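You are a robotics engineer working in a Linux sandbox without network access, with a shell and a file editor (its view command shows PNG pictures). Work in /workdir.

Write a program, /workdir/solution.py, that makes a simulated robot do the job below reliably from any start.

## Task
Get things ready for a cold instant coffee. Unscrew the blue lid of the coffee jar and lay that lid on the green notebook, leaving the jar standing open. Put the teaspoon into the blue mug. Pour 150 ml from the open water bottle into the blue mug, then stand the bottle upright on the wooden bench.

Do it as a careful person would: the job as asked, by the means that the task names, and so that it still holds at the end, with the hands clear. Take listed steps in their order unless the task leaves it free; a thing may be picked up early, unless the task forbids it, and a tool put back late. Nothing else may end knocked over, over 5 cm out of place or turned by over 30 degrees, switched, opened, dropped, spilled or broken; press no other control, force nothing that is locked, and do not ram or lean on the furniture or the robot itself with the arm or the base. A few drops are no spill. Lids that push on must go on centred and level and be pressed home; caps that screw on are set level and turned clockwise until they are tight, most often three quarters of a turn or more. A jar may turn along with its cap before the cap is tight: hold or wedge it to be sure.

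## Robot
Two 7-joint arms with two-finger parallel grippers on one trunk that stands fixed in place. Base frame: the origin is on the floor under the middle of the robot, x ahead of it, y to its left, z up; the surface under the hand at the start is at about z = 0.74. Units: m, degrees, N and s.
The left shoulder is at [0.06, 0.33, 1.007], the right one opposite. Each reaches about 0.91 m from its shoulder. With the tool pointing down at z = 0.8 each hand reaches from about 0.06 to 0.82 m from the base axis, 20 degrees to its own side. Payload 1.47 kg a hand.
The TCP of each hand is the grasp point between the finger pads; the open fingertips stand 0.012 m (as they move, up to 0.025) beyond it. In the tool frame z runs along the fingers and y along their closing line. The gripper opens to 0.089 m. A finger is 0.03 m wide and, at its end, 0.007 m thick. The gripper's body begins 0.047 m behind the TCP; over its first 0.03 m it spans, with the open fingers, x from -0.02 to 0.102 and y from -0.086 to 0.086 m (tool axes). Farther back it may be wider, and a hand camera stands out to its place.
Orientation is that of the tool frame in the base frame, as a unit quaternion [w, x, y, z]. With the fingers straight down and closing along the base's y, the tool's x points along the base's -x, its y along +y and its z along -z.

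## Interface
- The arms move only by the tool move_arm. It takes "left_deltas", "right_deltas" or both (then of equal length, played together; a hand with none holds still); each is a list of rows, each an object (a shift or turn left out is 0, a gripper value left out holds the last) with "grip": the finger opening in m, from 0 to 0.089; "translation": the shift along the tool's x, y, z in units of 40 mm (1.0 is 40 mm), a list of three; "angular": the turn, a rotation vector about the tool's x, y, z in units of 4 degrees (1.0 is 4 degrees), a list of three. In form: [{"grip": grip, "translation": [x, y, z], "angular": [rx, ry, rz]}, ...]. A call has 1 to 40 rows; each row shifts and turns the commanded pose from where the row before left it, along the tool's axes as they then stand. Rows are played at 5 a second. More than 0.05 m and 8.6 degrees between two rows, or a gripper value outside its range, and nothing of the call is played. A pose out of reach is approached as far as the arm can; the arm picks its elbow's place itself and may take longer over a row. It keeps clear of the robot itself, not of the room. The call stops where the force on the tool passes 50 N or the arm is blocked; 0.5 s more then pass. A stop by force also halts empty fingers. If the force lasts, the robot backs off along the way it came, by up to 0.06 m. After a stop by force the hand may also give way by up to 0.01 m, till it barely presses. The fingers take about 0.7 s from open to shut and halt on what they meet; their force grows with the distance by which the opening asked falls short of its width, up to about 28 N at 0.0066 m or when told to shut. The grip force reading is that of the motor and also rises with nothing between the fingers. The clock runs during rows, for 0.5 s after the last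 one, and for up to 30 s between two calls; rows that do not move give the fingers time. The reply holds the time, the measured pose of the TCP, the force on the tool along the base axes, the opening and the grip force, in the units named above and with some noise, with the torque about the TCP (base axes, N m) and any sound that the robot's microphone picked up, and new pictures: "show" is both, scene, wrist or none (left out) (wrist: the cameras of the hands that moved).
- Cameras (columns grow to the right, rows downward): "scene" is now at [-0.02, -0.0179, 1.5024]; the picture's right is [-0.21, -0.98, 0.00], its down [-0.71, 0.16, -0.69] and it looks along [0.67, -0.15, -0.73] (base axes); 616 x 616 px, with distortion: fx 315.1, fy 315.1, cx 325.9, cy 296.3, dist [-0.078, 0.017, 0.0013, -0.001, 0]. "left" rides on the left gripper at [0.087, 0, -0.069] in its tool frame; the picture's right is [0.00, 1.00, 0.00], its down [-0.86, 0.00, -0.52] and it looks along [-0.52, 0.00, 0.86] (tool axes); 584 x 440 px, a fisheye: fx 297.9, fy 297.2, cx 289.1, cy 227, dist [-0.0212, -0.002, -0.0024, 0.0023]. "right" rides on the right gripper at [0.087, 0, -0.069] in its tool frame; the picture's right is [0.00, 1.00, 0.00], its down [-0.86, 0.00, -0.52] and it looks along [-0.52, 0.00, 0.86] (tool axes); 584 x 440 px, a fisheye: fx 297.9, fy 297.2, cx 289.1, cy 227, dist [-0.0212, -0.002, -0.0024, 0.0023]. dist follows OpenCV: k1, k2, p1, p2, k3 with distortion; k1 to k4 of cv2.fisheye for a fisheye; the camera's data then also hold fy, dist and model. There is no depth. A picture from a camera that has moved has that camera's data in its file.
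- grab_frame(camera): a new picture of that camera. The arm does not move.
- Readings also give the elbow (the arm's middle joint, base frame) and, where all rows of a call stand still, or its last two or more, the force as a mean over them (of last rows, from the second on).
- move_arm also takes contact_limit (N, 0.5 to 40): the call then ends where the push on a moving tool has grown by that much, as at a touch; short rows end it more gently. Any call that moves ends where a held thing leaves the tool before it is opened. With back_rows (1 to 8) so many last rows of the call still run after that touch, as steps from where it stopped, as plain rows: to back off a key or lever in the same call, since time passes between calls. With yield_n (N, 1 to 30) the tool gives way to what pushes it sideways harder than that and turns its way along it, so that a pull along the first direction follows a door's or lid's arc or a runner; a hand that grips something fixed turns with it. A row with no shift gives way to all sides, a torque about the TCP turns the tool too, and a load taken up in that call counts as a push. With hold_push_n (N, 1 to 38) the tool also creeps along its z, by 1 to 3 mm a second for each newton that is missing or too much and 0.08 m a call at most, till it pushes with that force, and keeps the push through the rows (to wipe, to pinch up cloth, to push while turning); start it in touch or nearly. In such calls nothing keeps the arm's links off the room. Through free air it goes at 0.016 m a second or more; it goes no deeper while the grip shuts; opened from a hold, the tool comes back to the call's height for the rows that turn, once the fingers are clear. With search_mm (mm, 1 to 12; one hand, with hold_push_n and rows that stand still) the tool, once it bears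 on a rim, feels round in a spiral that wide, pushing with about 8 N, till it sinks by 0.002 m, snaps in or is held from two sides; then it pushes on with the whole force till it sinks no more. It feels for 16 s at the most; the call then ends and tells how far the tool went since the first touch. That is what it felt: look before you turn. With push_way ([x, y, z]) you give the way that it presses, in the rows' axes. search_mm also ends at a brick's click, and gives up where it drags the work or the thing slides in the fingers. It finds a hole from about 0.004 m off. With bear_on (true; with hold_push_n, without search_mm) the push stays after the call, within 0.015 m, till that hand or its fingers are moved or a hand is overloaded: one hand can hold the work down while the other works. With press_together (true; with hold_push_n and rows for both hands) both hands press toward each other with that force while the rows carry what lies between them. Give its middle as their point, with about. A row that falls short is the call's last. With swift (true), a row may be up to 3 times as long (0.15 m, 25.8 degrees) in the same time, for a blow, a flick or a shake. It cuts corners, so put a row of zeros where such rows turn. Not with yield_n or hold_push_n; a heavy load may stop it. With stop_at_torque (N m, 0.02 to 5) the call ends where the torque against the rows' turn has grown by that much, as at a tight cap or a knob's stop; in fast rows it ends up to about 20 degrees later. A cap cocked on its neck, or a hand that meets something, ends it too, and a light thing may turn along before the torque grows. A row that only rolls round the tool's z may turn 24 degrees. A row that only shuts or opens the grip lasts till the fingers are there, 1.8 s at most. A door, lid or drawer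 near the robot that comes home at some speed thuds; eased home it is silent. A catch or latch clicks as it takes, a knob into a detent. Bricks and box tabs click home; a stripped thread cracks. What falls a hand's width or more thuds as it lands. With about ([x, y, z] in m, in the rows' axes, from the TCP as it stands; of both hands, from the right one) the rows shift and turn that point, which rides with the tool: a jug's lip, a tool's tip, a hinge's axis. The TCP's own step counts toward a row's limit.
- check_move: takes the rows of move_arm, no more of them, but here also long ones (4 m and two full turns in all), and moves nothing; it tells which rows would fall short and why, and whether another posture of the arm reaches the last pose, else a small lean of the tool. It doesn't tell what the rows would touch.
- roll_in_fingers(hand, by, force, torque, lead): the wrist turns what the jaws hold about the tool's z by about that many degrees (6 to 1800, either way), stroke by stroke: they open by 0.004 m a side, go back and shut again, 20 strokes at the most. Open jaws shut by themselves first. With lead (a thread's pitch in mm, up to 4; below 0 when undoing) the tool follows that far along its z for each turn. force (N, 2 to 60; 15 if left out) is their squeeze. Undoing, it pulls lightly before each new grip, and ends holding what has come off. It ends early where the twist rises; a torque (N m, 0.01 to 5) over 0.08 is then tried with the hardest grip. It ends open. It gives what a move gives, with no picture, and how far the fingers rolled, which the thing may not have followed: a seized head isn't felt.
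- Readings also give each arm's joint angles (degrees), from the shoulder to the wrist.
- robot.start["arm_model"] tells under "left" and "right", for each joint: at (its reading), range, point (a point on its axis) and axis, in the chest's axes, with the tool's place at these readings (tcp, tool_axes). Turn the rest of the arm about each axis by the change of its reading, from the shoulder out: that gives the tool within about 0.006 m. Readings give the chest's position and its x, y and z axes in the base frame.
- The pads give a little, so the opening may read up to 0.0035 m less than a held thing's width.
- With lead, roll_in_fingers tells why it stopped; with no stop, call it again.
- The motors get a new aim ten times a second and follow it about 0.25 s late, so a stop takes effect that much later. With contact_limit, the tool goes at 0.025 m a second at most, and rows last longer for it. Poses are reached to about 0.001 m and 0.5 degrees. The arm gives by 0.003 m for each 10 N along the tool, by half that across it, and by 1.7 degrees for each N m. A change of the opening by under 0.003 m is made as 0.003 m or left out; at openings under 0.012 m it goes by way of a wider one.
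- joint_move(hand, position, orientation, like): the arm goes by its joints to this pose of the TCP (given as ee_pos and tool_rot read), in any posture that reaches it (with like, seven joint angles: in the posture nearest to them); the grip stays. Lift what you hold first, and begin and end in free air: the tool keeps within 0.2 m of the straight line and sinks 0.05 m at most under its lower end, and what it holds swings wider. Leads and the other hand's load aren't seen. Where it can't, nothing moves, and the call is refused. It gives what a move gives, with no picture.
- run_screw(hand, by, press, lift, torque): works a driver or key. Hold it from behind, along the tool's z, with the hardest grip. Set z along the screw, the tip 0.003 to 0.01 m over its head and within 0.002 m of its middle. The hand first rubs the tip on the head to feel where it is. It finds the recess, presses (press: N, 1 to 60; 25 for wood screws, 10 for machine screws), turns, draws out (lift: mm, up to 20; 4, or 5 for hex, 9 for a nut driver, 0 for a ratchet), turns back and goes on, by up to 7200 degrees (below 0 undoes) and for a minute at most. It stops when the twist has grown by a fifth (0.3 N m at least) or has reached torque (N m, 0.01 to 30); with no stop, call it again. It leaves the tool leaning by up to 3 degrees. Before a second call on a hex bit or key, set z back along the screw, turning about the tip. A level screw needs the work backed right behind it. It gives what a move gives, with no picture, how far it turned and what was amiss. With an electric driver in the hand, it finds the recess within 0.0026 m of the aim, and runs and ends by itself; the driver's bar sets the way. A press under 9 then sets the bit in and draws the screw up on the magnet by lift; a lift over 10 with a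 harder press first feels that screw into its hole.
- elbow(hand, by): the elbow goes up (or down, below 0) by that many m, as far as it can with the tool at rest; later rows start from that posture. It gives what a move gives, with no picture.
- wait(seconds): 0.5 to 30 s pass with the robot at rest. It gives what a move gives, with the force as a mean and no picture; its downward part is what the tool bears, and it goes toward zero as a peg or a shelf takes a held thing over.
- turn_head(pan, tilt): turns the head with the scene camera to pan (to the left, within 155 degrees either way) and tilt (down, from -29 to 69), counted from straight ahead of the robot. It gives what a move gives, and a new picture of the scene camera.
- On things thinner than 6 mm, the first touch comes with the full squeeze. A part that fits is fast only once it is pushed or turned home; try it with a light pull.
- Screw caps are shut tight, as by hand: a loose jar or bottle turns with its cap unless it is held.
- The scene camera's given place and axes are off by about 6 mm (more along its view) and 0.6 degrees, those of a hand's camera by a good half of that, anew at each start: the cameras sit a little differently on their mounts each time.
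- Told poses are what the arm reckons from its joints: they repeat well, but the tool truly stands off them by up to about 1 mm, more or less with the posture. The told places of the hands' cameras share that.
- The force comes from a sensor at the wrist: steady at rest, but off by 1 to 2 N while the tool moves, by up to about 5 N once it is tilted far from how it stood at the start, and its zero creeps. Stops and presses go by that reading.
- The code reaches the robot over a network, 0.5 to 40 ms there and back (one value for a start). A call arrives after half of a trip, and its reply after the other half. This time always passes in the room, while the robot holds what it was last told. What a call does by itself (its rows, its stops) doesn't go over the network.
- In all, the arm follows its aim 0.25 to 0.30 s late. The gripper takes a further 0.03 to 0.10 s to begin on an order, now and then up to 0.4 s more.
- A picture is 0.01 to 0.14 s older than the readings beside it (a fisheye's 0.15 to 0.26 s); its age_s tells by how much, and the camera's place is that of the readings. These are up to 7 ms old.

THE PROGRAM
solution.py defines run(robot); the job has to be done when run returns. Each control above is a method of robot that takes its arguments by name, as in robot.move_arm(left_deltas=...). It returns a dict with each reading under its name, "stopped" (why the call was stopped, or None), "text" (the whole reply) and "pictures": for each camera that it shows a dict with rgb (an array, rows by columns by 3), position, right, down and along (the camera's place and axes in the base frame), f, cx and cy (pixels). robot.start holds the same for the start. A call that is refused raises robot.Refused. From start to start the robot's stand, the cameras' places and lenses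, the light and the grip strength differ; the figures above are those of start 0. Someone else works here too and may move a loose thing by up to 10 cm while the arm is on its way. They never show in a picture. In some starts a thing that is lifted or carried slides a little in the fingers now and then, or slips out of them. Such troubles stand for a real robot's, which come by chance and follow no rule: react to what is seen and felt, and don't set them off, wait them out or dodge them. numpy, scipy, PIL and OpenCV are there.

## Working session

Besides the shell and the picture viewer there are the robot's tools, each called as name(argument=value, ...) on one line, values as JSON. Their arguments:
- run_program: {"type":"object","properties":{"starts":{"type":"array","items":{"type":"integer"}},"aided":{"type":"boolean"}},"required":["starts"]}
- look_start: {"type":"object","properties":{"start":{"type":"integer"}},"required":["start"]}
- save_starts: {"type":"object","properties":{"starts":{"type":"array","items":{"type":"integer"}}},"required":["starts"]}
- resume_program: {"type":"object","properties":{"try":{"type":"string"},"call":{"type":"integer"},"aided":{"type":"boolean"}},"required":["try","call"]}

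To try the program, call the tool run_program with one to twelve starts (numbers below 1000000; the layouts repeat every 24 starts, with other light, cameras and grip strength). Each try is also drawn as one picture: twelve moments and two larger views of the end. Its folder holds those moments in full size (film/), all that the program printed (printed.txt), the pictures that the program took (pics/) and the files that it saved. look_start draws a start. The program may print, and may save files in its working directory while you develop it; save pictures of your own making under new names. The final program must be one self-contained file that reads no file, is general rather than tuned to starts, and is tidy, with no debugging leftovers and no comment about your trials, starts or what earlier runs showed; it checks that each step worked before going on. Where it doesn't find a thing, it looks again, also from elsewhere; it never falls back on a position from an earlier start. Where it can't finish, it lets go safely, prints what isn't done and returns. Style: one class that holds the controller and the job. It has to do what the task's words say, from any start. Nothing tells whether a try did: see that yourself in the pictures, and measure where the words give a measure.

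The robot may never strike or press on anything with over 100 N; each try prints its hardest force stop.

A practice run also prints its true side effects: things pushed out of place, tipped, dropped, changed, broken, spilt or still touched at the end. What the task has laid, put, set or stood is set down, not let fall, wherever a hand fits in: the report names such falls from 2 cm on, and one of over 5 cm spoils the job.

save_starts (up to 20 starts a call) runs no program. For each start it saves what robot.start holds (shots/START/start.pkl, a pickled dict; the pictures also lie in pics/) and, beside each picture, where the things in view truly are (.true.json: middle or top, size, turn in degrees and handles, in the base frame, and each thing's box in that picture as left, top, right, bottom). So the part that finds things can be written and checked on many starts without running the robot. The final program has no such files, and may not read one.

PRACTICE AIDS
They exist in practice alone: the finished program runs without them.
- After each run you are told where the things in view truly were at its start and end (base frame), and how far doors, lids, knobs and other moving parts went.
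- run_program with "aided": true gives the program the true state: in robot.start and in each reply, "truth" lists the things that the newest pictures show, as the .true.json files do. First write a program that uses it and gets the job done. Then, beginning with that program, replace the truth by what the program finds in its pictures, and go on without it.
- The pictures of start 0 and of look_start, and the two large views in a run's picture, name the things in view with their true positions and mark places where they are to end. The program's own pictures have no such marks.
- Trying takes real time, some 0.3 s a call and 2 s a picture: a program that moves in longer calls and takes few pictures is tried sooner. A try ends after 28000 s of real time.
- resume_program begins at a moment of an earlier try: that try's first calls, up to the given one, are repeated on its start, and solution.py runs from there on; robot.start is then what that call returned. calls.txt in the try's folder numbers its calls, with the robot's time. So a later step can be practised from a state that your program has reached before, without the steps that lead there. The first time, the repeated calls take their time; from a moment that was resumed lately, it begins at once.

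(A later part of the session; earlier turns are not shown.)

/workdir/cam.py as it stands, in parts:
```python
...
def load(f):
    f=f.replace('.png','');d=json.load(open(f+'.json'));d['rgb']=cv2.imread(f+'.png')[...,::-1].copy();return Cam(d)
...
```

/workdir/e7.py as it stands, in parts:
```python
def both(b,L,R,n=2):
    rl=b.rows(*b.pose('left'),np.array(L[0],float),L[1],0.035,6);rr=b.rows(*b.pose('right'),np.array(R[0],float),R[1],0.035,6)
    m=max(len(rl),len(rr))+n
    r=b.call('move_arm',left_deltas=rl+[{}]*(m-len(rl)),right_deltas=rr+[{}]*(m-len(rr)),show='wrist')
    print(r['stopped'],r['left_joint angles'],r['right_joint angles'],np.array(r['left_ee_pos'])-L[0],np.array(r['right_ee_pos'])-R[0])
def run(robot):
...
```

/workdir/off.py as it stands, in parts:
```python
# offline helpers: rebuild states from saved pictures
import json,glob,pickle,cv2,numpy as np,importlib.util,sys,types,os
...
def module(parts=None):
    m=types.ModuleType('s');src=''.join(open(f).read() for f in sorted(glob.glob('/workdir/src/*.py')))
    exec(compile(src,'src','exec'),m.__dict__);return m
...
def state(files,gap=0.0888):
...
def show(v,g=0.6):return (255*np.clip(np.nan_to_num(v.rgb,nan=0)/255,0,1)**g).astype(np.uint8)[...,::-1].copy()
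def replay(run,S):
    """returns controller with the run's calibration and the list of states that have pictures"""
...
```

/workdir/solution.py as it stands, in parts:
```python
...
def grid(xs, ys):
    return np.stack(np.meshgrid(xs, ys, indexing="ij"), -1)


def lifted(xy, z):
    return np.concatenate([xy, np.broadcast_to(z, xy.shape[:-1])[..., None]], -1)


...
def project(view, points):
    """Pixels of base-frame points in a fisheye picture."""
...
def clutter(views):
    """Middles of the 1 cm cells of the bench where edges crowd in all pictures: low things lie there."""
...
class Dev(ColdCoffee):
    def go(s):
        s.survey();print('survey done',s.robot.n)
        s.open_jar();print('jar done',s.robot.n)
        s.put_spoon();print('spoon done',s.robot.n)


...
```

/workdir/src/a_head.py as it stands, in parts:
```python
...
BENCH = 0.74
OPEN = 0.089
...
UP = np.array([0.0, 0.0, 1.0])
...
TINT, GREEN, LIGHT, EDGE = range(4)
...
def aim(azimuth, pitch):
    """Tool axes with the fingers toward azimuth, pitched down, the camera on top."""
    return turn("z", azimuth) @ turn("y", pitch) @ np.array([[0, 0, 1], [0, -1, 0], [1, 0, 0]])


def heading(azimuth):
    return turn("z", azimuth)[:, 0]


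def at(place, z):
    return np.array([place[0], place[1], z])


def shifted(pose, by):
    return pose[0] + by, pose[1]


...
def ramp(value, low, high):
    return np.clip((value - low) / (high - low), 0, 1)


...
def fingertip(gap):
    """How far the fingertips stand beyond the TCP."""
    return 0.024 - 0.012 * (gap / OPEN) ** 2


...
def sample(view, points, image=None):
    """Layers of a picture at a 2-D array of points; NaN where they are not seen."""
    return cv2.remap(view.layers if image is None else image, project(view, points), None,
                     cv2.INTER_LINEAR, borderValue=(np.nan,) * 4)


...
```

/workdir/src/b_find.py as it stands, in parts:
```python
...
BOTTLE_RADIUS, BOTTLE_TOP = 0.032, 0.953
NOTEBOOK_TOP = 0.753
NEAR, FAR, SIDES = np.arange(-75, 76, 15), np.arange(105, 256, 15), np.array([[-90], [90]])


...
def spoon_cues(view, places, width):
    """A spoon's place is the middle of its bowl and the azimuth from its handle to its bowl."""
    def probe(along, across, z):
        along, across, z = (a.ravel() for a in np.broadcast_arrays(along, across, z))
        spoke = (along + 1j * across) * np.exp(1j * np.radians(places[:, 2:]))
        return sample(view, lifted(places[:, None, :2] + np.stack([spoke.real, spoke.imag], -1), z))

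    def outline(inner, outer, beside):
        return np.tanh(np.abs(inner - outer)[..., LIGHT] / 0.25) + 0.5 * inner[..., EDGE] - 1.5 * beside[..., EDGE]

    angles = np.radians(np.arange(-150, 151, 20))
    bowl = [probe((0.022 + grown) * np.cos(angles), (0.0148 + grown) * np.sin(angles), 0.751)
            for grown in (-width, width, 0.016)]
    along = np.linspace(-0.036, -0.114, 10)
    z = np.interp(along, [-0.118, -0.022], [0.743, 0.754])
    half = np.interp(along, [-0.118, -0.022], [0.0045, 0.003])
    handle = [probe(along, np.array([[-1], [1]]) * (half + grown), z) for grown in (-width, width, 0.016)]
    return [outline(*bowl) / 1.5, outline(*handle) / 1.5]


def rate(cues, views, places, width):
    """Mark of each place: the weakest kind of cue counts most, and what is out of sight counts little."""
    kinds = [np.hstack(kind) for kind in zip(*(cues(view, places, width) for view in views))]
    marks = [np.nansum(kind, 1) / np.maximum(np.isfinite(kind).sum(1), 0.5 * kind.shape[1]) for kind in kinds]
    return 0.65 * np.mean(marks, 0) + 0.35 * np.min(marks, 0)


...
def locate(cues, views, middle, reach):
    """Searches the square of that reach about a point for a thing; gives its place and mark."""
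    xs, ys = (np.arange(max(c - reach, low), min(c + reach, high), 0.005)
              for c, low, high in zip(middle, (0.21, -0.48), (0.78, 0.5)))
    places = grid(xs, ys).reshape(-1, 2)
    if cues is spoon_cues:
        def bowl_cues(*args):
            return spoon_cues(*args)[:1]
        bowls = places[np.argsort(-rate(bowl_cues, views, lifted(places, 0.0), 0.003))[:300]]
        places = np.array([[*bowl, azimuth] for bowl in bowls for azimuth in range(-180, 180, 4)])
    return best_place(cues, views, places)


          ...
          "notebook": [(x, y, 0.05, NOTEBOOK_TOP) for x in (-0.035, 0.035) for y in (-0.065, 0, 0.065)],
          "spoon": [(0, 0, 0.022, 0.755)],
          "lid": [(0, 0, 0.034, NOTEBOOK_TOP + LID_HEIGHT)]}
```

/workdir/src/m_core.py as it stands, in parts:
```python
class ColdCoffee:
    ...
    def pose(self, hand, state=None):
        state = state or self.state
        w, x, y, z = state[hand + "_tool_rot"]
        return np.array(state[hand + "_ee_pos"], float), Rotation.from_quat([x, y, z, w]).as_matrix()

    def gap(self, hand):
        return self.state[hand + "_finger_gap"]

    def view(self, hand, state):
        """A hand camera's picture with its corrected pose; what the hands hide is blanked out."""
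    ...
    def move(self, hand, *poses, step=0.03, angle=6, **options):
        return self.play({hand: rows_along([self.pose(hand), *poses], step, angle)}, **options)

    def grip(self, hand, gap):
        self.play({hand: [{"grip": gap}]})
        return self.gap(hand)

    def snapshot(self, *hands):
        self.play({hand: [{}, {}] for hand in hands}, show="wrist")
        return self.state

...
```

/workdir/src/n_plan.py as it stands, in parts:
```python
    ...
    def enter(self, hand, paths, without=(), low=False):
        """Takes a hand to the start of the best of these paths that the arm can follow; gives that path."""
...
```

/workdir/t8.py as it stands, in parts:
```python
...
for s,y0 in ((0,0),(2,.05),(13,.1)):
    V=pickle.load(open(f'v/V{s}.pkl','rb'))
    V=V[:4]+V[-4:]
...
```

```bash
cd /workdir && cut -c1-260 runs/013_start2/printed.txt | head -34; ls runs/013_start2/pics | wc -l
```

```text
{'jar': (array([0.3385, 0.0199]), np.float64(0.88)), 'mug': (array([ 0.3484, -0.1511]), np.float64(0.83)), 'bottle': (array([0.5399, 0.    ]), np.float64(0.86)), 'notebook': (array([ 0.5808, -0.1959]), np.float64(0.76)), 'spoon': (array([  0.3376,   0.1541, -8
survey done 12
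stays jar [-0.     -0.0003] 0.91 [-0.     -0.0003] 0.91
stays jar [-0.0002 -0.0007] 0.9 [-0.0002 -0.0007] 0.9
stays jar [-0.0001 -0.0003] 0.9 [-0.0001 -0.0003] 0.9
stays jar [ 0.0003 -0.0002] 0.92 [ 0.0003 -0.0002] 0.92
stays jar [0.0006 0.0001] 0.95 [0.0006 0.0001] 0.95
stays jar [0.0008 0.    ] 0.95 [0.0008 0.    ] 0.95
jar held [0.3375 0.02  ] 0.9414664745330811 [0.34   0.0257 0.8119]
None [0.3377 0.0198 0.9026]
]]
head pan, tilt: [-13.4, 52.6]
fingers rolled: -300.0
strokes: 3
stopped: it has come off its thread and is still held
None 0.0655
stays notebook [-0.005   0.0001] 0.9 [-0.0065  0.0258] 0.92
stays notebook [-0.005   0.0001] 0.9 [-0.0065  0.0265] 0.92
stays notebook [-0.0026  0.0017] 0.89 [-0.0066  0.0265] 0.92
stays notebook [-0.0042  0.0024] 0.87 [0.0025 0.0216] 0.89
stopped in row 14 (right hand): the force on the tool changed by as much as was asked; the commanded pose now lies on the row's line, as far along as the tool got [ 0.5809 -0.1963  0.7761]
stays lid [-0.0014 -0.0015] 0.95 [-0.0014 -0.0015] 0.95
lid laid True
jar done 60
stays spoon [-0.0026 -0.0006 -1.0015] 0.88 [-0.0026  0.     -0.9457] 0.86
stays spoon [-0.0031  0.0002 -3.1536] 0.89 [-0.0032  0.0002 -3.1692] 0.88
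stays spoon [-0.0025  0.0018 -0.731 ] 0.92 [-0.001   0.0023  0.0818] 0.91
stays spoon [-0.0008  0.0046  1.8844] 0.87 [-0.0057 -0.0017 -7.9415] 0.82
stays spoon [-0.0018  0.0033 -0.5881] 0.78 [-0.0036  0.0021 -6.6169] 0.74
stopped in row 9 (left hand): the force on the tool changed by as much as was asked; the commanded pose now lies on the row's line, as far along as the tool got [0.3292 0.2529 0.7683] [0.3294 0.2531 0.7746]
spoon gap 0.0 [0.3292 0.2531 0.7708]
Looking again: the spoon is not in the fingers
find spoon [  0.3357   0.1559 -87.387 ] 0.5861551986755551
stays spoon [ 0.0005 -0.0006  1.1619] 0.84 [ 0.0005 -0.0007  1.0292] 0.84
114
```

View /workdir/runs/013_start2/film.png

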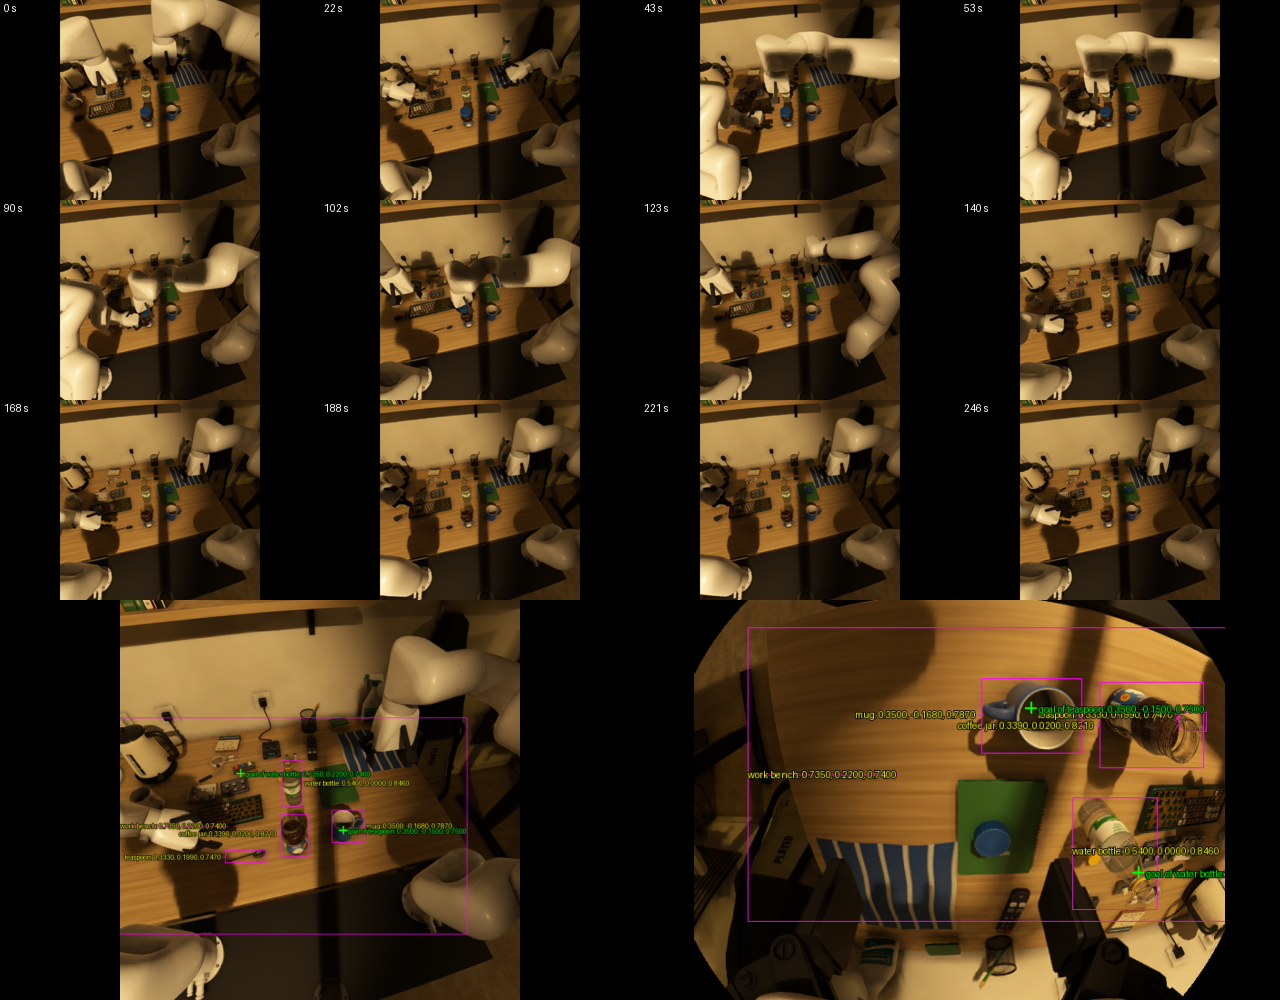

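```bash
cd /workdir && python3 - <<'E'
from off import *
S=module();c,sts=replay('runs/013_start2',S)
sel=[st for st in sts if 60<st['n']<82]
print([(st['n'],st['left_ee_pos'],st['left_finger_gap']) for st in sel])
ims=[show(c.view('left',st)) for st in sel[:7]]
raw=[(255*(st['pictures']['left']['rgb']/255)**0.6).astype(np.uint8)[...,::-1] for st in sel[:7]]
cv2.imwrite('v/a.png',np.vstack([np.hstack([raw[0],raw[3]]),np.hstack([raw[4],raw[5]])]))
E
grep -n "grip\|STOP\|P \[" runs/006_start2/printed.txt | cut -c1-220; grep -n -A3 "^P " runs/006_start2/printed.txt | cut -c1-200
```

```text
[(64, [0.329, 0.2531, 0.8951], 0.0305), (66, [0.3295, 0.2533, 0.8647], 0.0305), (68, [0.3292, 0.2529, 0.8343], 0.0305), (70, [0.3298, 0.2535, 0.8049], 0.0305), (72, [0.3292, 0.2532, 0.7745], 0.0305), (76, [0.3291, 0.2531, 0.7708], 0.0), (80, [0.4186, 0.3279, 0.9793], 0.0)]
7:STOP stopped in row 10 (right hand): the force on the tool changed by as much as was asked; the commanded pose now lies on the row's line, as far along as the tool got
10:9 right grip 0.085 0.0847 0.0 F [-0.3, 0.5, 0.1] T [-0.07, -0.05, 0.0] None
13:12 left grip 0.089 0.0888 0.0 F [-0.7, 2.2, 0.5] T [0.04, 0.0, 0.11] None
16:P [0.33   0.2465 0.7703]
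21:STOP stopped in row 10 (left hand): the force on the tool changed by as much as was asked; the commanded pose now lies on the row's line, as far along as the tool got
25:22 left grip 0.0 0.0 21.9 F [-0.3, 1.2, -0.6] T [-0.2, -0.04, 0.04] None
43:35 left grip 0.03 0.03 0.4 F [-0.7, -1.8, 3.6] T [0.09, -0.04, -0.02] None
16:P [0.33   0.2465 0.7703]
17-15 left at [0.3295 0.2459 0.8501] err [-0.5 -0.6 -0.2] 0.35 q [44.0, -37.0, -55.1, 166.8, 8.9, 39.7, -100.9] F [-0.1, 1.2, -0.3] T [-0.16, -0.01, 0.02] gap 0.0295 t 78.3
18-still 16 [-0.08, 1.23, -0.44] [-0.19, 0.02, 0.0] [0.3297, 0.2458, 0.8505]
19-17 left at [0.3296 0.246  0.785 ] err [-0.4 -0.5 -0.3] 0.46 q [66.7, -27.3, -77.2, 167.4, 18.3, 25.8, -114.7] F [-0.2, 1.2, -0.4] T [-0.16, -0.01, 0.03] gap 0.0295 t 80.5
```

View /workdir/v/a.png

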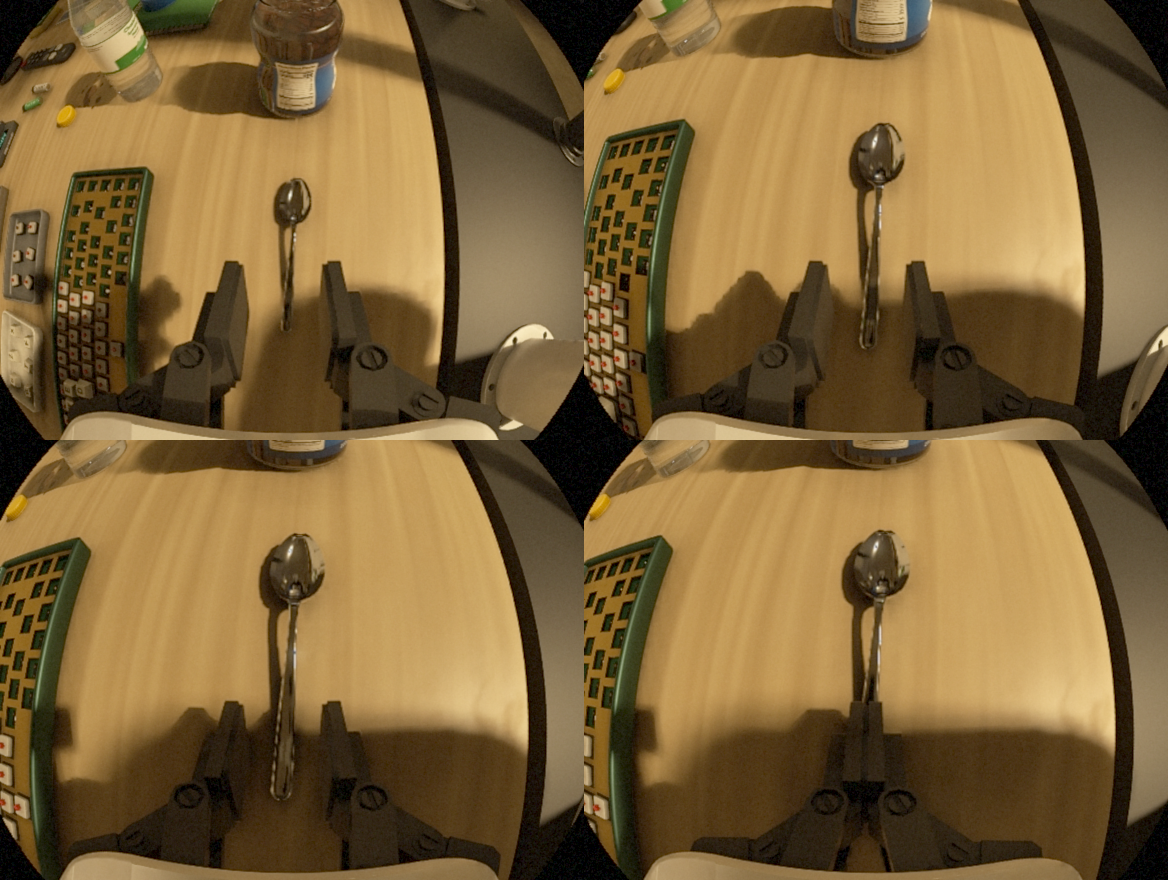

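```bash
cd /workdir && cat > devtail.py <<'E'


# ---- development recorder
import pickle as _pk,copy as _cp,base64 as _b64
np.set_printoptions(precision=4,suppress=True,linewidth=170,legacy='1.25')
class _Rec:
    def __init__(s,r): s.r=r;s.start=r.start;s.Refused=r.Refused;s.log=[];s.n=0;s.c=None;s.keep('start',{},r.start)
    def keep(s,name,k,st):
        d={a:b for a,b in st.items() if a not in('pictures','arm_model')}
        d['pictures']={h:{a:b for a,b in p.items() if a!='rgb'} for h,p in st.get('pictures',{}).items()}
        d['call']=name;d['n']=s.n;d['opts']={a:(b if 'deltas' not in a else len(b)) for a,b in k.items()};s.log.append(d)
    def mem(s): s.log[-1]['mem']=_cp.deepcopy({a:b for a,b in vars(s.c).items() if a not in('robot','state','extra')})
    def __getattr__(s,name):
        def f(**k):
            s.mem();st=getattr(s.r,name)(**k);s.n+=1;s.keep(name,k,st);return st
        return f
    def save(s,**extra): s.mem();_pk.dump((s.log,extra),open('log.pkl','wb'))
def run(robot):
    r=_Rec(robot);c=Dev(r);r.c=c
    if 'RESUME' in globals(): vars(c).update(_pk.loads(_b64.b64decode(RESUME)))
    try: c.go()
    finally: r.save(mount=c.mount,gains=c.gains,extra=getattr(c,'extra',None))
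E
cat > mk.sh <<'E'
#!/bin/bash
# mk.sh X.py [run call]
cat src/*.py "$1" devtail.py > solution.py
if [ -n "$2" ]; then python3 - "$2" "$3" >> solution.py <<'P'
import sys,pickle,base64,glob
log,ex=pickle.load(open(glob.glob(f'/workdir/runs/{sys.argv[1]}*')[0]+'/log.pkl','rb'))
print('RESUME=%r'%base64.b64encode(pickle.dumps(log[int(sys.argv[2])]['mem'])))
P
fi
python3 -c "import solution"
E
python3 - <<'E'
from off import *
S=module()
log,ex=pickle.load(open('runs/013_start2/log.pkl','rb'))
c,sts=replay('runs/013_start2',S)
views=[c.view(h,st) for st in sts[:4] for h in S.HANDS]
places={'jar':np.array([0.3375,0.02]),'mug':np.array([0.3484,-0.1511]),'bottle':np.array([0.5399,0.]),'notebook':np.array([0.5808,-0.1959]),'lid':np.array([0.5808,-0.1959]),'spoon':np.array([0.3376,0.1541,-85.])}
shapes=dict(S.SHAPES);shapes['mug']=shapes['mug']+[(0,-o,0.009,0.826) for o in(0.048,0.058,0.069)]
cells=S.clutter(views);cl=cells[S.cKDTree([p[:2] for p in places.values()]).query(cells)[0]>0.09]
log[60]['mem']=dict(mount=ex['mount'],gains=ex['gains'],places=places,shapes=shapes,clutter=cl)
pickle.dump((log,ex),open('runs/013_start2/log.pkl','wb'))
print(len(cells),len(cl),cl.min(0),cl.max(0))
# handle height by triangulation: rectified strips at several heights
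sel=[st for st in sts if st['n'] in(72,)]+[st for st in sts if 79<st['n']<90][:2]
out=[]
for st in sel:
    v=c.view('left',st)
    X=S.lifted(S.grid(np.arange(0.355,0.305,-0.00025),np.arange(0.29,0.11,-0.00025)),0.745)
    out.append((255*(cv2.remap(st['pictures']['left']['rgb'],S.project(v,X),None,cv2.INTER_CUBIC)/255.)**0.6).astype(np.uint8)[...,::-1])
    print(st['n'],v.place)
cv2.imwrite('v/a.png',np.vstack(out))
E
sed -n 58,64p runs/013_start2/calls.txt | cut -c1-150
```

```text
922 721 [ 0.454 -0.496] [0.774 0.564]
72 [0.3275 0.2418 0.8829]
80 [0.4154 0.3278 1.0885]
83 [0.2542 0.3264 1.088 ]
58 123.7 s check_move
59 126.1 s move_arm
60 127.0 s elbow
61 128.6 s move_arm
62 128.6 s check_move
63 132.8 s move_arm
64 133.8 s move_arm
```

View /workdir/v/a.png

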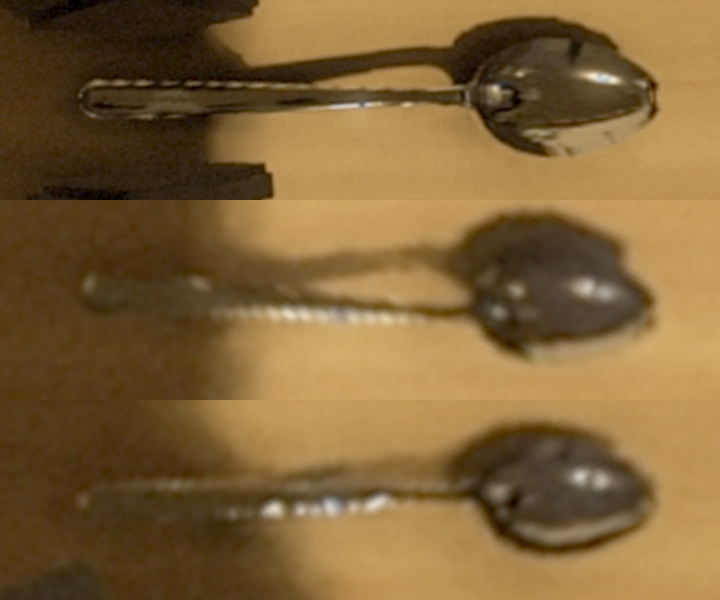

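```bash
cd /workdir && cat > x4.py <<'E'

class Dev(ColdCoffee):
    def go(s):
        def tr(): 
            s.snapshot('left');return [(t['centre'],t['yaw'],t['tilt'],t['foot_top_z']) for t in s.state['truth'] if t['name']=='teaspoon']
        s.grip('left',0.024)
        for pitch,back,rise in((45,0.085,0.0),(45,0.085,0.001),(60,0.09,0.001),(45,0.075,0.001),(35,0.085,0.0005)):
            spoon=np.array([0.33,0.152,-90]);along=heading(-90)
            tool=aim(-90,pitch)
            pinch = at(spoon, BENCH + 0.005) - back * along - tool @ [-0.015, 0, 0.025], tool
            s.enter('left',[[shifted(pinch,0.05*UP),pinch]],{'spoon','bench'})
            s.move('left',pinch)
            r=s.move("left", shifted(pinch, -0.011 * UP), step=0.001, contact_limit=3)
            p,R=s.pose('left');print(pitch,back,rise,'corner',p+R@[-0.015,0,0.025],s.state['left_ft_force'])
            s.move('left',shifted((p,R),rise*UP))
            g=s.grip('left',0);print(' gap',g,s.state['left_ft_force'],s.pose('left')[0]-p,tr())
            q=s.pose('left')
            s.move('left',shifted(q,0.04*UP),step=0.01);print(' lifted',s.gap('left'),tr())
            s.move('left',shifted(q,0.002*UP),step=0.01);s.grip('left',0.024)
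            s.move('left',shifted(q,0.05*UP))
E
./mk.sh x4.py 013 60
```

```text
(no output)
```

resume_program(try="013_start2", call=60, aided=true)

```text
start 2: the program ran to its end; ended at 197 s after 61 calls; force stops 0; side effects: none; picture: runs/014_start2/film.png
truly, at the start (base frame, m): coffee jar middle [0.34, 0.02, 0.821], turned -90.0 degrees; teaspoon middle [0.33, 0.2, 0.747], turned -90.0 degrees; mug middle [0.35, -0.168, 0.787], turned -90.0 degrees; water bottle middle [0.54, 0.0, 0.846], turned -90.0 degrees; work bench top [0.735, 0.22, 0.74], turned -90.0 degrees; lid middle [0.34, 0.02, 0.893], turned -90.0 degrees; half-built keyboard middle [0.525, 0.29, 0.75], turned -87.0 degrees; letter keycap middle [0.521, 0.361, 0.768], turned -90.0 degrees; letter keycap middle [0.52, 0.38, 0.768], turned -90.0 degrees; letter keycap middle [0.54, 0.367, 0.768], turned -90.0 degrees
truly, at the end (base frame, m): coffee jar middle [0.339, 0.02, 0.821], turned -86.0 degrees; teaspoon middle [0.329, 0.199, 0.747], turned -90.0 degrees; mug middle [0.35, -0.168, 0.787], turned -90.0 degrees; water bottle middle [0.54, 0.0, 0.846], turned -90.0 degrees; work bench top [0.735, 0.22, 0.74], turned -90.0 degrees; alt key socket middle [0.49, 0.241, 0.747], slid to -0.0 (shut 0.0, open 0.0); switch stem middle [0.486, 0.309, 0.761], slid to -0.0 (shut 0.0, open 0.003); fn key socket middle [0.491, 0.222, 0.747], slid to -0.0 (shut 0.0, open 0.0); ctrl key socket middle [0.492, 0.203, 0.747], slid to -0.0 (shut 0.0, open 0.0); switch stem middle [0.507, 0.275, 0.761], slid to -0.0 (shut 0.0, open 0.003); left key socket middle [0.493, 0.184, 0.747], slid to -0.0 (shut 0.0, open 0.0); switch stem middle [0.506, 0.294, 0.761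], slid to -0.0 (shut 0.0, open 0.003); comma key socket middle [0.508, 0.256, 0.747], slid to -0.0 (shut 0.0, open 0.0); dot key socket middle [0.509, 0.237, 0.747], slid to -0.0 (shut 0.0, open 0.0); switch stem middle [0.505, 0.313, 0.761], slid to -0.0 (shut 0.0, open 0.003); slash key socket middle [0.51, 0.218, 0.747], slid to -0.0 (shut 0.0, open 0.0)
truly, parts that move: alt key socket slides from 0 (shut) to 0 (open) mm: -0 at the start, -0 to -0 on the way, -0 at the end; fn key socket slides from 0 (shut) to 0 (open) mm: -0 at the start, -0 to -0 on the way, -0 at the end; ctrl key socket slides from 0 (shut) to 0 (open) mm: -0 at the start, -0 to -0 on the way, -0 at the end; switch stem slides from 0 (shut) to 3 (open) mm: -0 at the start, -0 to -0 on the way, -0 at the end; left key socket slides from 0 (shut) to 0 (open) mm: -0 at the start, -0 to -0 on the way, -0 at the end; comma key socket slides from 0 (shut) to 0 (open) mm: -0 at the start, -0 to -0 on the way, -0 at the end; dot key socket slides from 0 (shut) to 0 (open) mm: -0 at the start, -0 to -0 on the way, -0 at the end; slash key socket slides from 0 (shut) to 0 (open) mm: -0 at the start, -0 to -0 on the way, -0 at the end
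45 0.085 0.0 corner [0.3305 0.237  0.7401] [0.1, 1.6, 0.1]
 gap 0.0084 [0.0, 1.3, -0.1] [-0.0004 -0.0001  0.    ] [([0.33, 0.2, 0.747], -90.0, 3, [0.739, 0.755])]
 lifted 0.0084 [([0.33, 0.2, 0.786], -90.0, 3, [0.779, 0.794])]
45 0.085 0.001 corner [0.3306 0.2374 0.74  ] [-0.1, 1.3, 0.1]
 gap 0.0084 [-0.2, 1.3, -0.5] [-0.0002  0.      0.0011] [([0.33, 0.2, 0.747], -91.0, 5, [0.739, 0.756])]
 lifted 0.0084 [([0.33, 0.2, 0.787], -91.0, 5, [0.779, 0.796])]
60 0.09 0.001 corner [0.3298 0.2415 0.74  ] [-0.4, 0.9, 0.2]
 gap 0.0084 [-0.1, 1.0, -0.4] [0.    0.    0.001] [([0.33, 0.2, 0.747], -90.0, 3, [0.739, 0.755])]
 lifted 0.0084 [([0.33, 0.2, 0.787], -90.0, 3, [0.779, 0.795])]
45 0.075 0.001 corner [0.3298 0.2273 0.7402] [-0.2, 1.2, -0.5]
 gap 0.0077 [-0.3, 1.4, -0.4] [0.0001 0.     0.0009] [([0.33, 0.2, 0.747], -91.0, 5, [0.739, 0.756])]
 lifted 0.0077 [([0.33, 0.2, 0.787], -91.0, 5, [0.778, 0.795])]
35 0.085 0.0005 corner [0.3301 0.2376 0.7403] [-0.1, 1.6, 0.5]
 gap 0.0084 [-0.2, 1.8, 0.1] [-0.0001 -0.0001  0.    ] [([0.33, 0.2, 0.747], -91.0, 5, [0.739, 0.755])]
 lifted 0.0084 [([0.33, 0.199, 0.787], -91.0, 5, [0.779, 0.796])]
```

```bash
cd /workdir && python3 - <<'E'
p='src/a_head.py';s=open(p).read()
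s=s.replace('return 0.024 - 0.012 * (gap / OPEN) ** 2','return 0.025 - 0.013 * (gap / OPEN) ** 3')
open(p,'w').write(s)
p='src/b_find.py';s=open(p).read()
s=s.replace('''NOTEBOOK_TOP = 0.753
''','''NOTEBOOK_TOP = 0.753
SPOON_BOWL, SPOON_TIP = 0.087, 0.109
''')
s=s.replace('''"""A spoon's place is the middle of its bowl and the azimuth from its handle to its bowl."""''','''"""A spoon's place is the point where its handle is pinched and the azimuth from there to its bowl."""''')
s=s.replace("spoke = (along + 1j * across) * np.exp","spoke = (SPOON_BOWL + along + 1j * across) * np.exp")
s=s.replace('''    return [outline(*bowl) / 1.5, outline(*handle) / 1.5]
''','''    steel = ramp(probe(0.017 * np.cos(angles), 0.011 * np.sin(angles), 0.75)[..., TINT], -1.2, -0.9)
    return [outline(*bowl) / 1.5, steel, outline(*handle) / 1.5]
''')
s=s.replace('''            return spoon_cues(*args)[:1]
        bowls = places[np.argsort(-rate(bowl_cues, views, lifted(places, 0.0), 0.003))[:300]]
        places = np.array([[*bowl, azimuth] for bowl in bowls for azimuth in range(-180, 180, 4)])
''','''            return spoon_cues(*args)[:2]
        bowls = places[np.argsort(-rate(bowl_cues, views, lifted(places - [SPOON_BOWL, 0], 0.0), 0.003))[:300]]
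        places = np.vstack([lifted(bowls - SPOON_BOWL * heading(azimuth)[:2], azimuth) for azimuth in range(-180, 180, 4)])
''')
s=s.replace('''    xs, ys = (np.arange(max(c - reach''','''    if cues is spoon_cues:
        middle = middle[:2] + SPOON_BOWL * heading(middle[2])[:2]
    xs, ys = (np.arange(max(c - reach''')
s=s.replace('''"spoon": [(0, 0, 0.022, 0.755)]''','''"spoon": [(0, 0, 0.03, 0.755)]''')
open(p,'w').write(s)
E
cat > t9.py <<'E'
from off import *
import time
S=module()
c,sts=replay('runs/013_start2',S)
T=np.array([0.33,0.152+0.087,-90])
def rep(tag,V,T,reach):
    t=time.time();p,m=S.locate(S.spoon_cues,V,T,reach)
    k=[np.hstack(k) for k in zip(*(S.spoon_cues(v,p[None],0.002) for v in V))]
    print(tag,np.round((p-T)*[1000,1000,1],1),round(m,2),[round(float(np.nanmean(x)),2) for x in k],round(time.time()-t,1))
rep('survey',[c.view('left',st) for st in sts[:4]],T,0.6)
for st in sts:
    if 60<st['n']<100 and 'left' in st['pictures']: rep(st['n'],[c.view('left',st)],T,0.04)
for s,y0 in ((0,0),(1,.1),(2,.05),(4,.1),(9,0),(13,.1)):
    V=pickle.load(open(f'v/V{s}.pkl','rb'));T=np.array([0.33,y0+0.102+0.087,-90])
    rep(('L',s),[v for v in V if v.hand=='left'][:4],T,0.6);rep(('both',s),V[:8],T,0.6)
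E
python3 t9.py
```

```text
survey [ 0.5  2.1 -0.1] 0.71 [0.77, 0.62, 0.9] 2.5
64 [-1.9  0.7  2. ] 0.77 [0.92, 0.7, 0.82] 0.4
66 [ 6.3  1.1 -3.7] 0.85 [0.91, 0.91, 0.81] 0.4
68 [ 4.7  0.1 -2.2] 0.83 [0.93, 0.87, 0.77] 0.4
70 [ 6.6 -0.2 -3.8] 0.85 [0.89, 0.89, 0.82] 0.3
72 [ 5.7 -0.2 -3. ] 0.79 [0.82, 0.77, 0.88] 0.3
76 [ 0.5  0.1 -0.8] 0.71 [0.75, 0.86, 0.8] 0.4
80 [ 8.8 -0.6 -4.8] 0.62 [0.74, 0.81, 0.5] 0.3
83 [ 4.7  1.  -2.6] 0.61 [0.89, 0.85, 0.42] 0.3
87 [ 2.8 -0.3 -2.5] 0.82 [0.78, 0.91, 0.82] 0.4
89 [ 3.8 -0.1 -2.6] 0.84 [0.78, 0.94, 0.9] 0.3
91 [ 5.8 -0.4 -4.2] 0.81 [0.79, 0.81, 0.87] 0.3
93 [-1.1  0.1  0.7] 0.81 [0.81, 0.81, 0.91] 0.4
95 [ 7.1 -1.3 -5.1] 0.79 [0.76, 0.9, 0.76] 0.4
99 [10.7 -1.5 -6.5] 0.8 [0.81, 0.79, 0.89] 0.4
('L', 0) [1.1 1.8 0.2] 0.68 [0.74, 0.56, 0.92] 2.5
('both', 0) [0.4 2.  0.7] 0.65 [0.57, 0.63, 0.86] 4.9
('L', 1) [ 0.6  0.  -0.2] 0.64 [0.77, 0.58, 0.67] 2.3
('both', 1) [ 0.5 -0.1  0.9] 0.6 [0.58, 0.63, 0.6] 3.9
('L', 2) [-1.   1.7 -0.2] 0.7 [0.75, 0.6, 0.91] 2.4
('both', 2) [-1.1  1.5  0.5] 0.65 [0.59, 0.62, 0.84] 4.1
('L', 4) [-0.4  2.7 -0.8] 0.62 [0.76, 0.53, 0.72] 2.0
('both', 4) [-1.2  1.6  0.7] 0.59 [0.57, 0.58, 0.64] 4.5
('L', 9) [0.5 2.6 0.3] 0.73 [0.72, 0.67, 0.92] 2.4
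('both', 9) [ 0.6  2.8 -0.3] 0.64 [0.56, 0.66, 0.85] 4.6
('L', 13) [0.5 0.7 0.3] 0.64 [0.77, 0.89, 0.49] 2.3
('both', 13) [ 0.6  0.8 -0. ] 0.58 [0.49, 0.89, 0.49] 4.7
```

```bash
cd /workdir && cat > t10.py <<'E'
from off import *
S=module()
c,sts=replay('runs/013_start2',S)
V=[c.view('left',st) for st in sts if st['n'] in(66,70,80,99)]
c2,sts2=replay('runs/010_start13',S)
V13=[c2.view('left',st) for st in sts2 if 'left' in st['pictures']]
rows=[]
for v,y0 in [(v,.05) for v in V]+[(v,.1) for v in V13[1:4]]:
    xy=S.grid(np.arange(0.355,0.305,-0.0005),np.arange(0.24,0.06,-0.0005)+y0)
    X=S.lifted(xy,np.interp(xy[...,1]-y0-0.102,[0.022,0.118],[0.753,0.743]))
    L=np.nan_to_num(S.sample(v,X));rgb=np.nan_to_num(S.sample(v,X,v.rgb))
    g=lambda a,lo,hi:np.repeat((255*S.ramp(a,lo,hi)).astype(np.uint8)[...,None],3,-1)
    rows.append(np.hstack([(255*np.clip(rgb/255,0,1)**0.6).astype(np.uint8)[...,::-1],g(L[...,0],-1.7,-0.5),g(L[...,1],-0.6,0),g(L[...,3],0,1)]))
cv2.imwrite('v/a.png',np.vstack(rows))
E
python3 t10.py
```

```text
Traceback (most recent call last):
  File "/workdir/t10.py", line 5, in <module>
    c2,sts2=replay('runs/010_start13',S)
            ~~~~~~^^^^^^^^^^^^^^^^^^^^^^
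  File "/workdir/off.py", line 23, in replay
    log,ex=pickle.load(open(f'{run}/log.pkl','rb'))
                       ~~~~^^^^^^^^^^^^^^^^^^^^^^^
FileNotFoundError: [Errno 2] No such file or directory: 'runs/010_start13/log.pkl'
```

View /workdir/v/a.png

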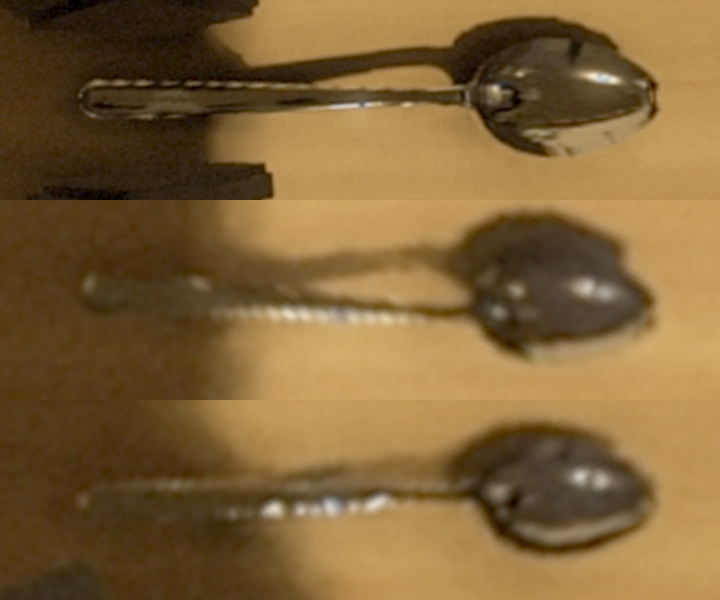

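```bash
cd /workdir && sed -i "s/^c2,sts2=.*//; s/^V13=.*/V13=[v for v in pickle.load(open('v\/V13.pkl','rb')) if v.hand=='left']/" t10.py && python3 t10.py
```

```text
(no output)
```

View /workdir/v/a.png

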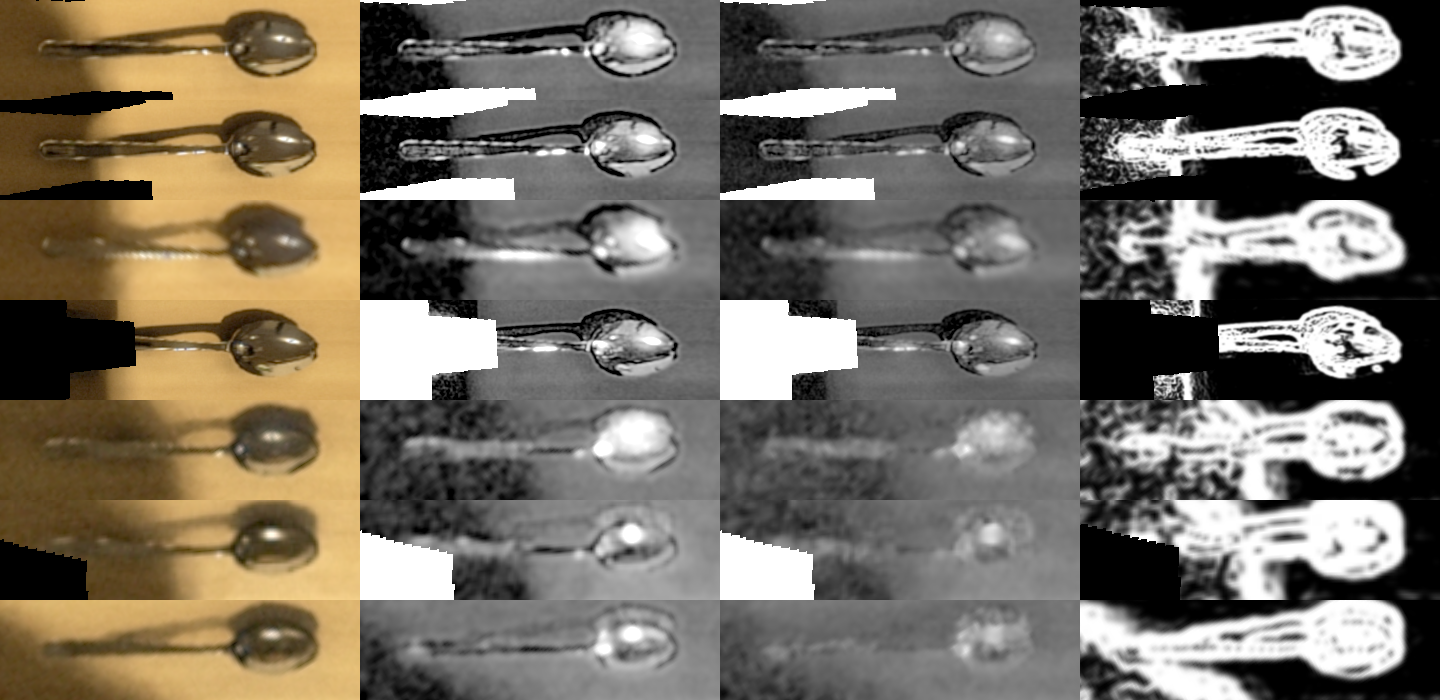

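```bash
cd /workdir && python3 - <<'E'
p='src/b_find.py';s=open(p).read()
s=s.replace('''    return [outline(*bowl) / 1.5, steel, outline(*handle) / 1.5]
''','''    greyer = np.tanh((handle[0] - handle[2])[..., TINT] / 0.15)
    return [outline(*bowl) / 1.5, steel, outline(*handle) / 2 + 0.4 * greyer]
''')
open(p,'w').write(s)
E
python3 t9.py
```

```text
survey [-7.4  2.2  3.8] 0.56 [0.71, 0.58, 0.49] 2.6
64 [0.6 0.  0.3] 0.63 [0.94, 0.66, 0.51] 0.4
66 [ 0.9 -1.1 -0.1] 0.79 [0.95, 0.86, 0.7] 0.3
68 [0.6 0.6 0.3] 0.85 [0.89, 0.85, 0.92] 0.3
70 [-6.4  0.5  4.4] 0.74 [0.82, 0.78, 0.7] 0.4
72 [0.6 0.3 0.2] 0.67 [0.83, 0.81, 0.69] 0.4
76 [ 0.7 -0.7 -0.4] 0.7 [0.79, 0.88, 0.74] 0.4
80 [ 1.7 -2.6  2.2] 0.67 [0.75, 0.69, 0.63] 0.4
83 [ 1.  -0.1 -0.6] 0.71 [0.88, 0.97, 0.55] 0.4
87 [ 1.1 -0.7 -1.4] 0.75 [0.79, 0.91, 0.68] 0.4
89 [ 1.4  0.9 -1.3] 0.71 [0.76, 0.92, 0.61] 0.4
91 [ 1.1 -0.9 -1.1] 0.68 [0.78, 0.79, 0.67] 0.4
93 [ 1.   0.3 -1.1] 0.71 [0.77, 0.85, 0.79] 0.4
95 [ 1.2 -0.2 -0.9] 0.76 [0.75, 0.88, 0.89] 0.4
99 [ 4.6 -1.4 -2.4] 0.68 [0.81, 0.84, 0.71] 0.4
('L', 0) [-0.5  1.4  1.4] 0.54 [0.74, 0.57, 0.45] 2.8
('both', 0) [-0.5  2.   1.2] 0.55 [0.57, 0.64, 0.5] 5.1
('L', 1) [ 0.3 -0.1  0.4] 0.45 [0.8, 0.54, 0.28] 2.4
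('both', 1) [ 286.2 -546.8    3.7] 0.46 [0.28, 1.0, 0.38] 4.9
('L', 2) [-2.2  1.6  0.9] 0.54 [0.76, 0.57, 0.43] 2.4
('both', 2) [-2.2  1.6  0.9] 0.51 [0.58, 0.64, 0.43] 5.2
('L', 4) [ 7.4  3.  -4.8] 0.51 [0.8, 0.45, 0.42] 2.6
('both', 4) [ 286.  -604.   179.2] 0.45 [0.27, 1.0, 0.38] 4.8
('L', 9) [-0.6  2.2  0.9] 0.54 [0.72, 0.67, 0.43] 2.4
('both', 9) [-0.5  2.8  0.3] 0.54 [0.56, 0.66, 0.48] 5.9
('L', 13) [0.2 0.7 0.4] 0.59 [0.76, 0.89, 0.4] 2.5
('both', 13) [-0.1  0.7  0.4] 0.52 [0.49, 0.89, 0.38] 4.9
```

```bash
cd /workdir && cat > t9.py <<'E'
from off import *
import time,sys
src=''.join(open(f).read() for f in sorted(glob.glob('/workdir/src/*.py')))
S=module()
c,sts=replay('runs/013_start2',S)
T=np.array([0.33,0.152+0.087,-90])
sets=[('survey',[c.view('left',st) for st in sts[:4]],T,0.6)]
sets+=[(st['n'],[c.view('left',st)],T,0.04) for st in sts if 60<st['n']<100 and 'left' in st['pictures']]
for s,y0 in ((0,0),(1,.1),(2,.05),(4,.1),(9,0),(13,.1)):
    V=pickle.load(open(f'v/V{s}.pkl','rb'));T=np.array([0.33,y0+0.102+0.087,-90])
    sets.append((('L',s),[v for v in V if v.hand=='left'][:4],T,0.6))
def test(name,new):
    m=types.ModuleType('s');exec(src.replace("outline(*handle) / 2 + 0.4 * greyer",new),m.__dict__)
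    r=[m.locate(m.spoon_cues,V,T,reach) for _,V,T,reach in sets]
    print(name,'\n dx',[round((p[0]-s[2][0])*1000) for (p,_),s in zip(r,sets)],'\n mk',[round(k*100) for _,k in r])
for new in sys.argv[1:]: test(new,new)
E
python3 t9.py "outline(*handle) / 1.5 + 0.2 * greyer" "outline(*handle) / 1.5 + 0.35 * greyer" "outline(*handle) / 1.5 + 0.3 * np.tanh((handle[0] - handle[2])[..., GREEN] / 0.06)"
```

```text
outline(*handle) / 1.5 + 0.2 * greyer 
 dx [1, -1, 1, 1, 7, 1, 1, 2, 1, 1, 4, 6, -1, 8, 5, 0, 0, -2, 0, 0, 0] 
 mk [68, 74, 91, 88, 83, 79, 78, 67, 68, 83, 83, 81, 82, 77, 78, 65, 61, 67, 59, 70, 64]
outline(*handle) / 1.5 + 0.35 * greyer 
 dx [1, 1, 1, 1, 7, 1, 1, 2, 1, 1, 2, 1, -2, 1, 5, 0, 0, -2, 1, 0, 0] 
 mk [66, 73, 91, 89, 78, 79, 81, 71, 74, 83, 82, 76, 86, 81, 78, 63, 56, 65, 56, 68, 65]
outline(*handle) / 1.5 + 0.3 * np.tanh((handle[0] - handle[2])[..., GREEN] / 0.06) 
 dx [0, 0, 1, 1, 6, 1, 0, 2, -2, 1, 4, 6, -1, 1, 5, 0, 0, -1, -1, 0, 0] 
 mk [67, 73, 90, 87, 79, 79, 75, 68, 70, 80, 81, 81, 83, 80, 80, 64, 60, 65, 59, 69, 70]
```

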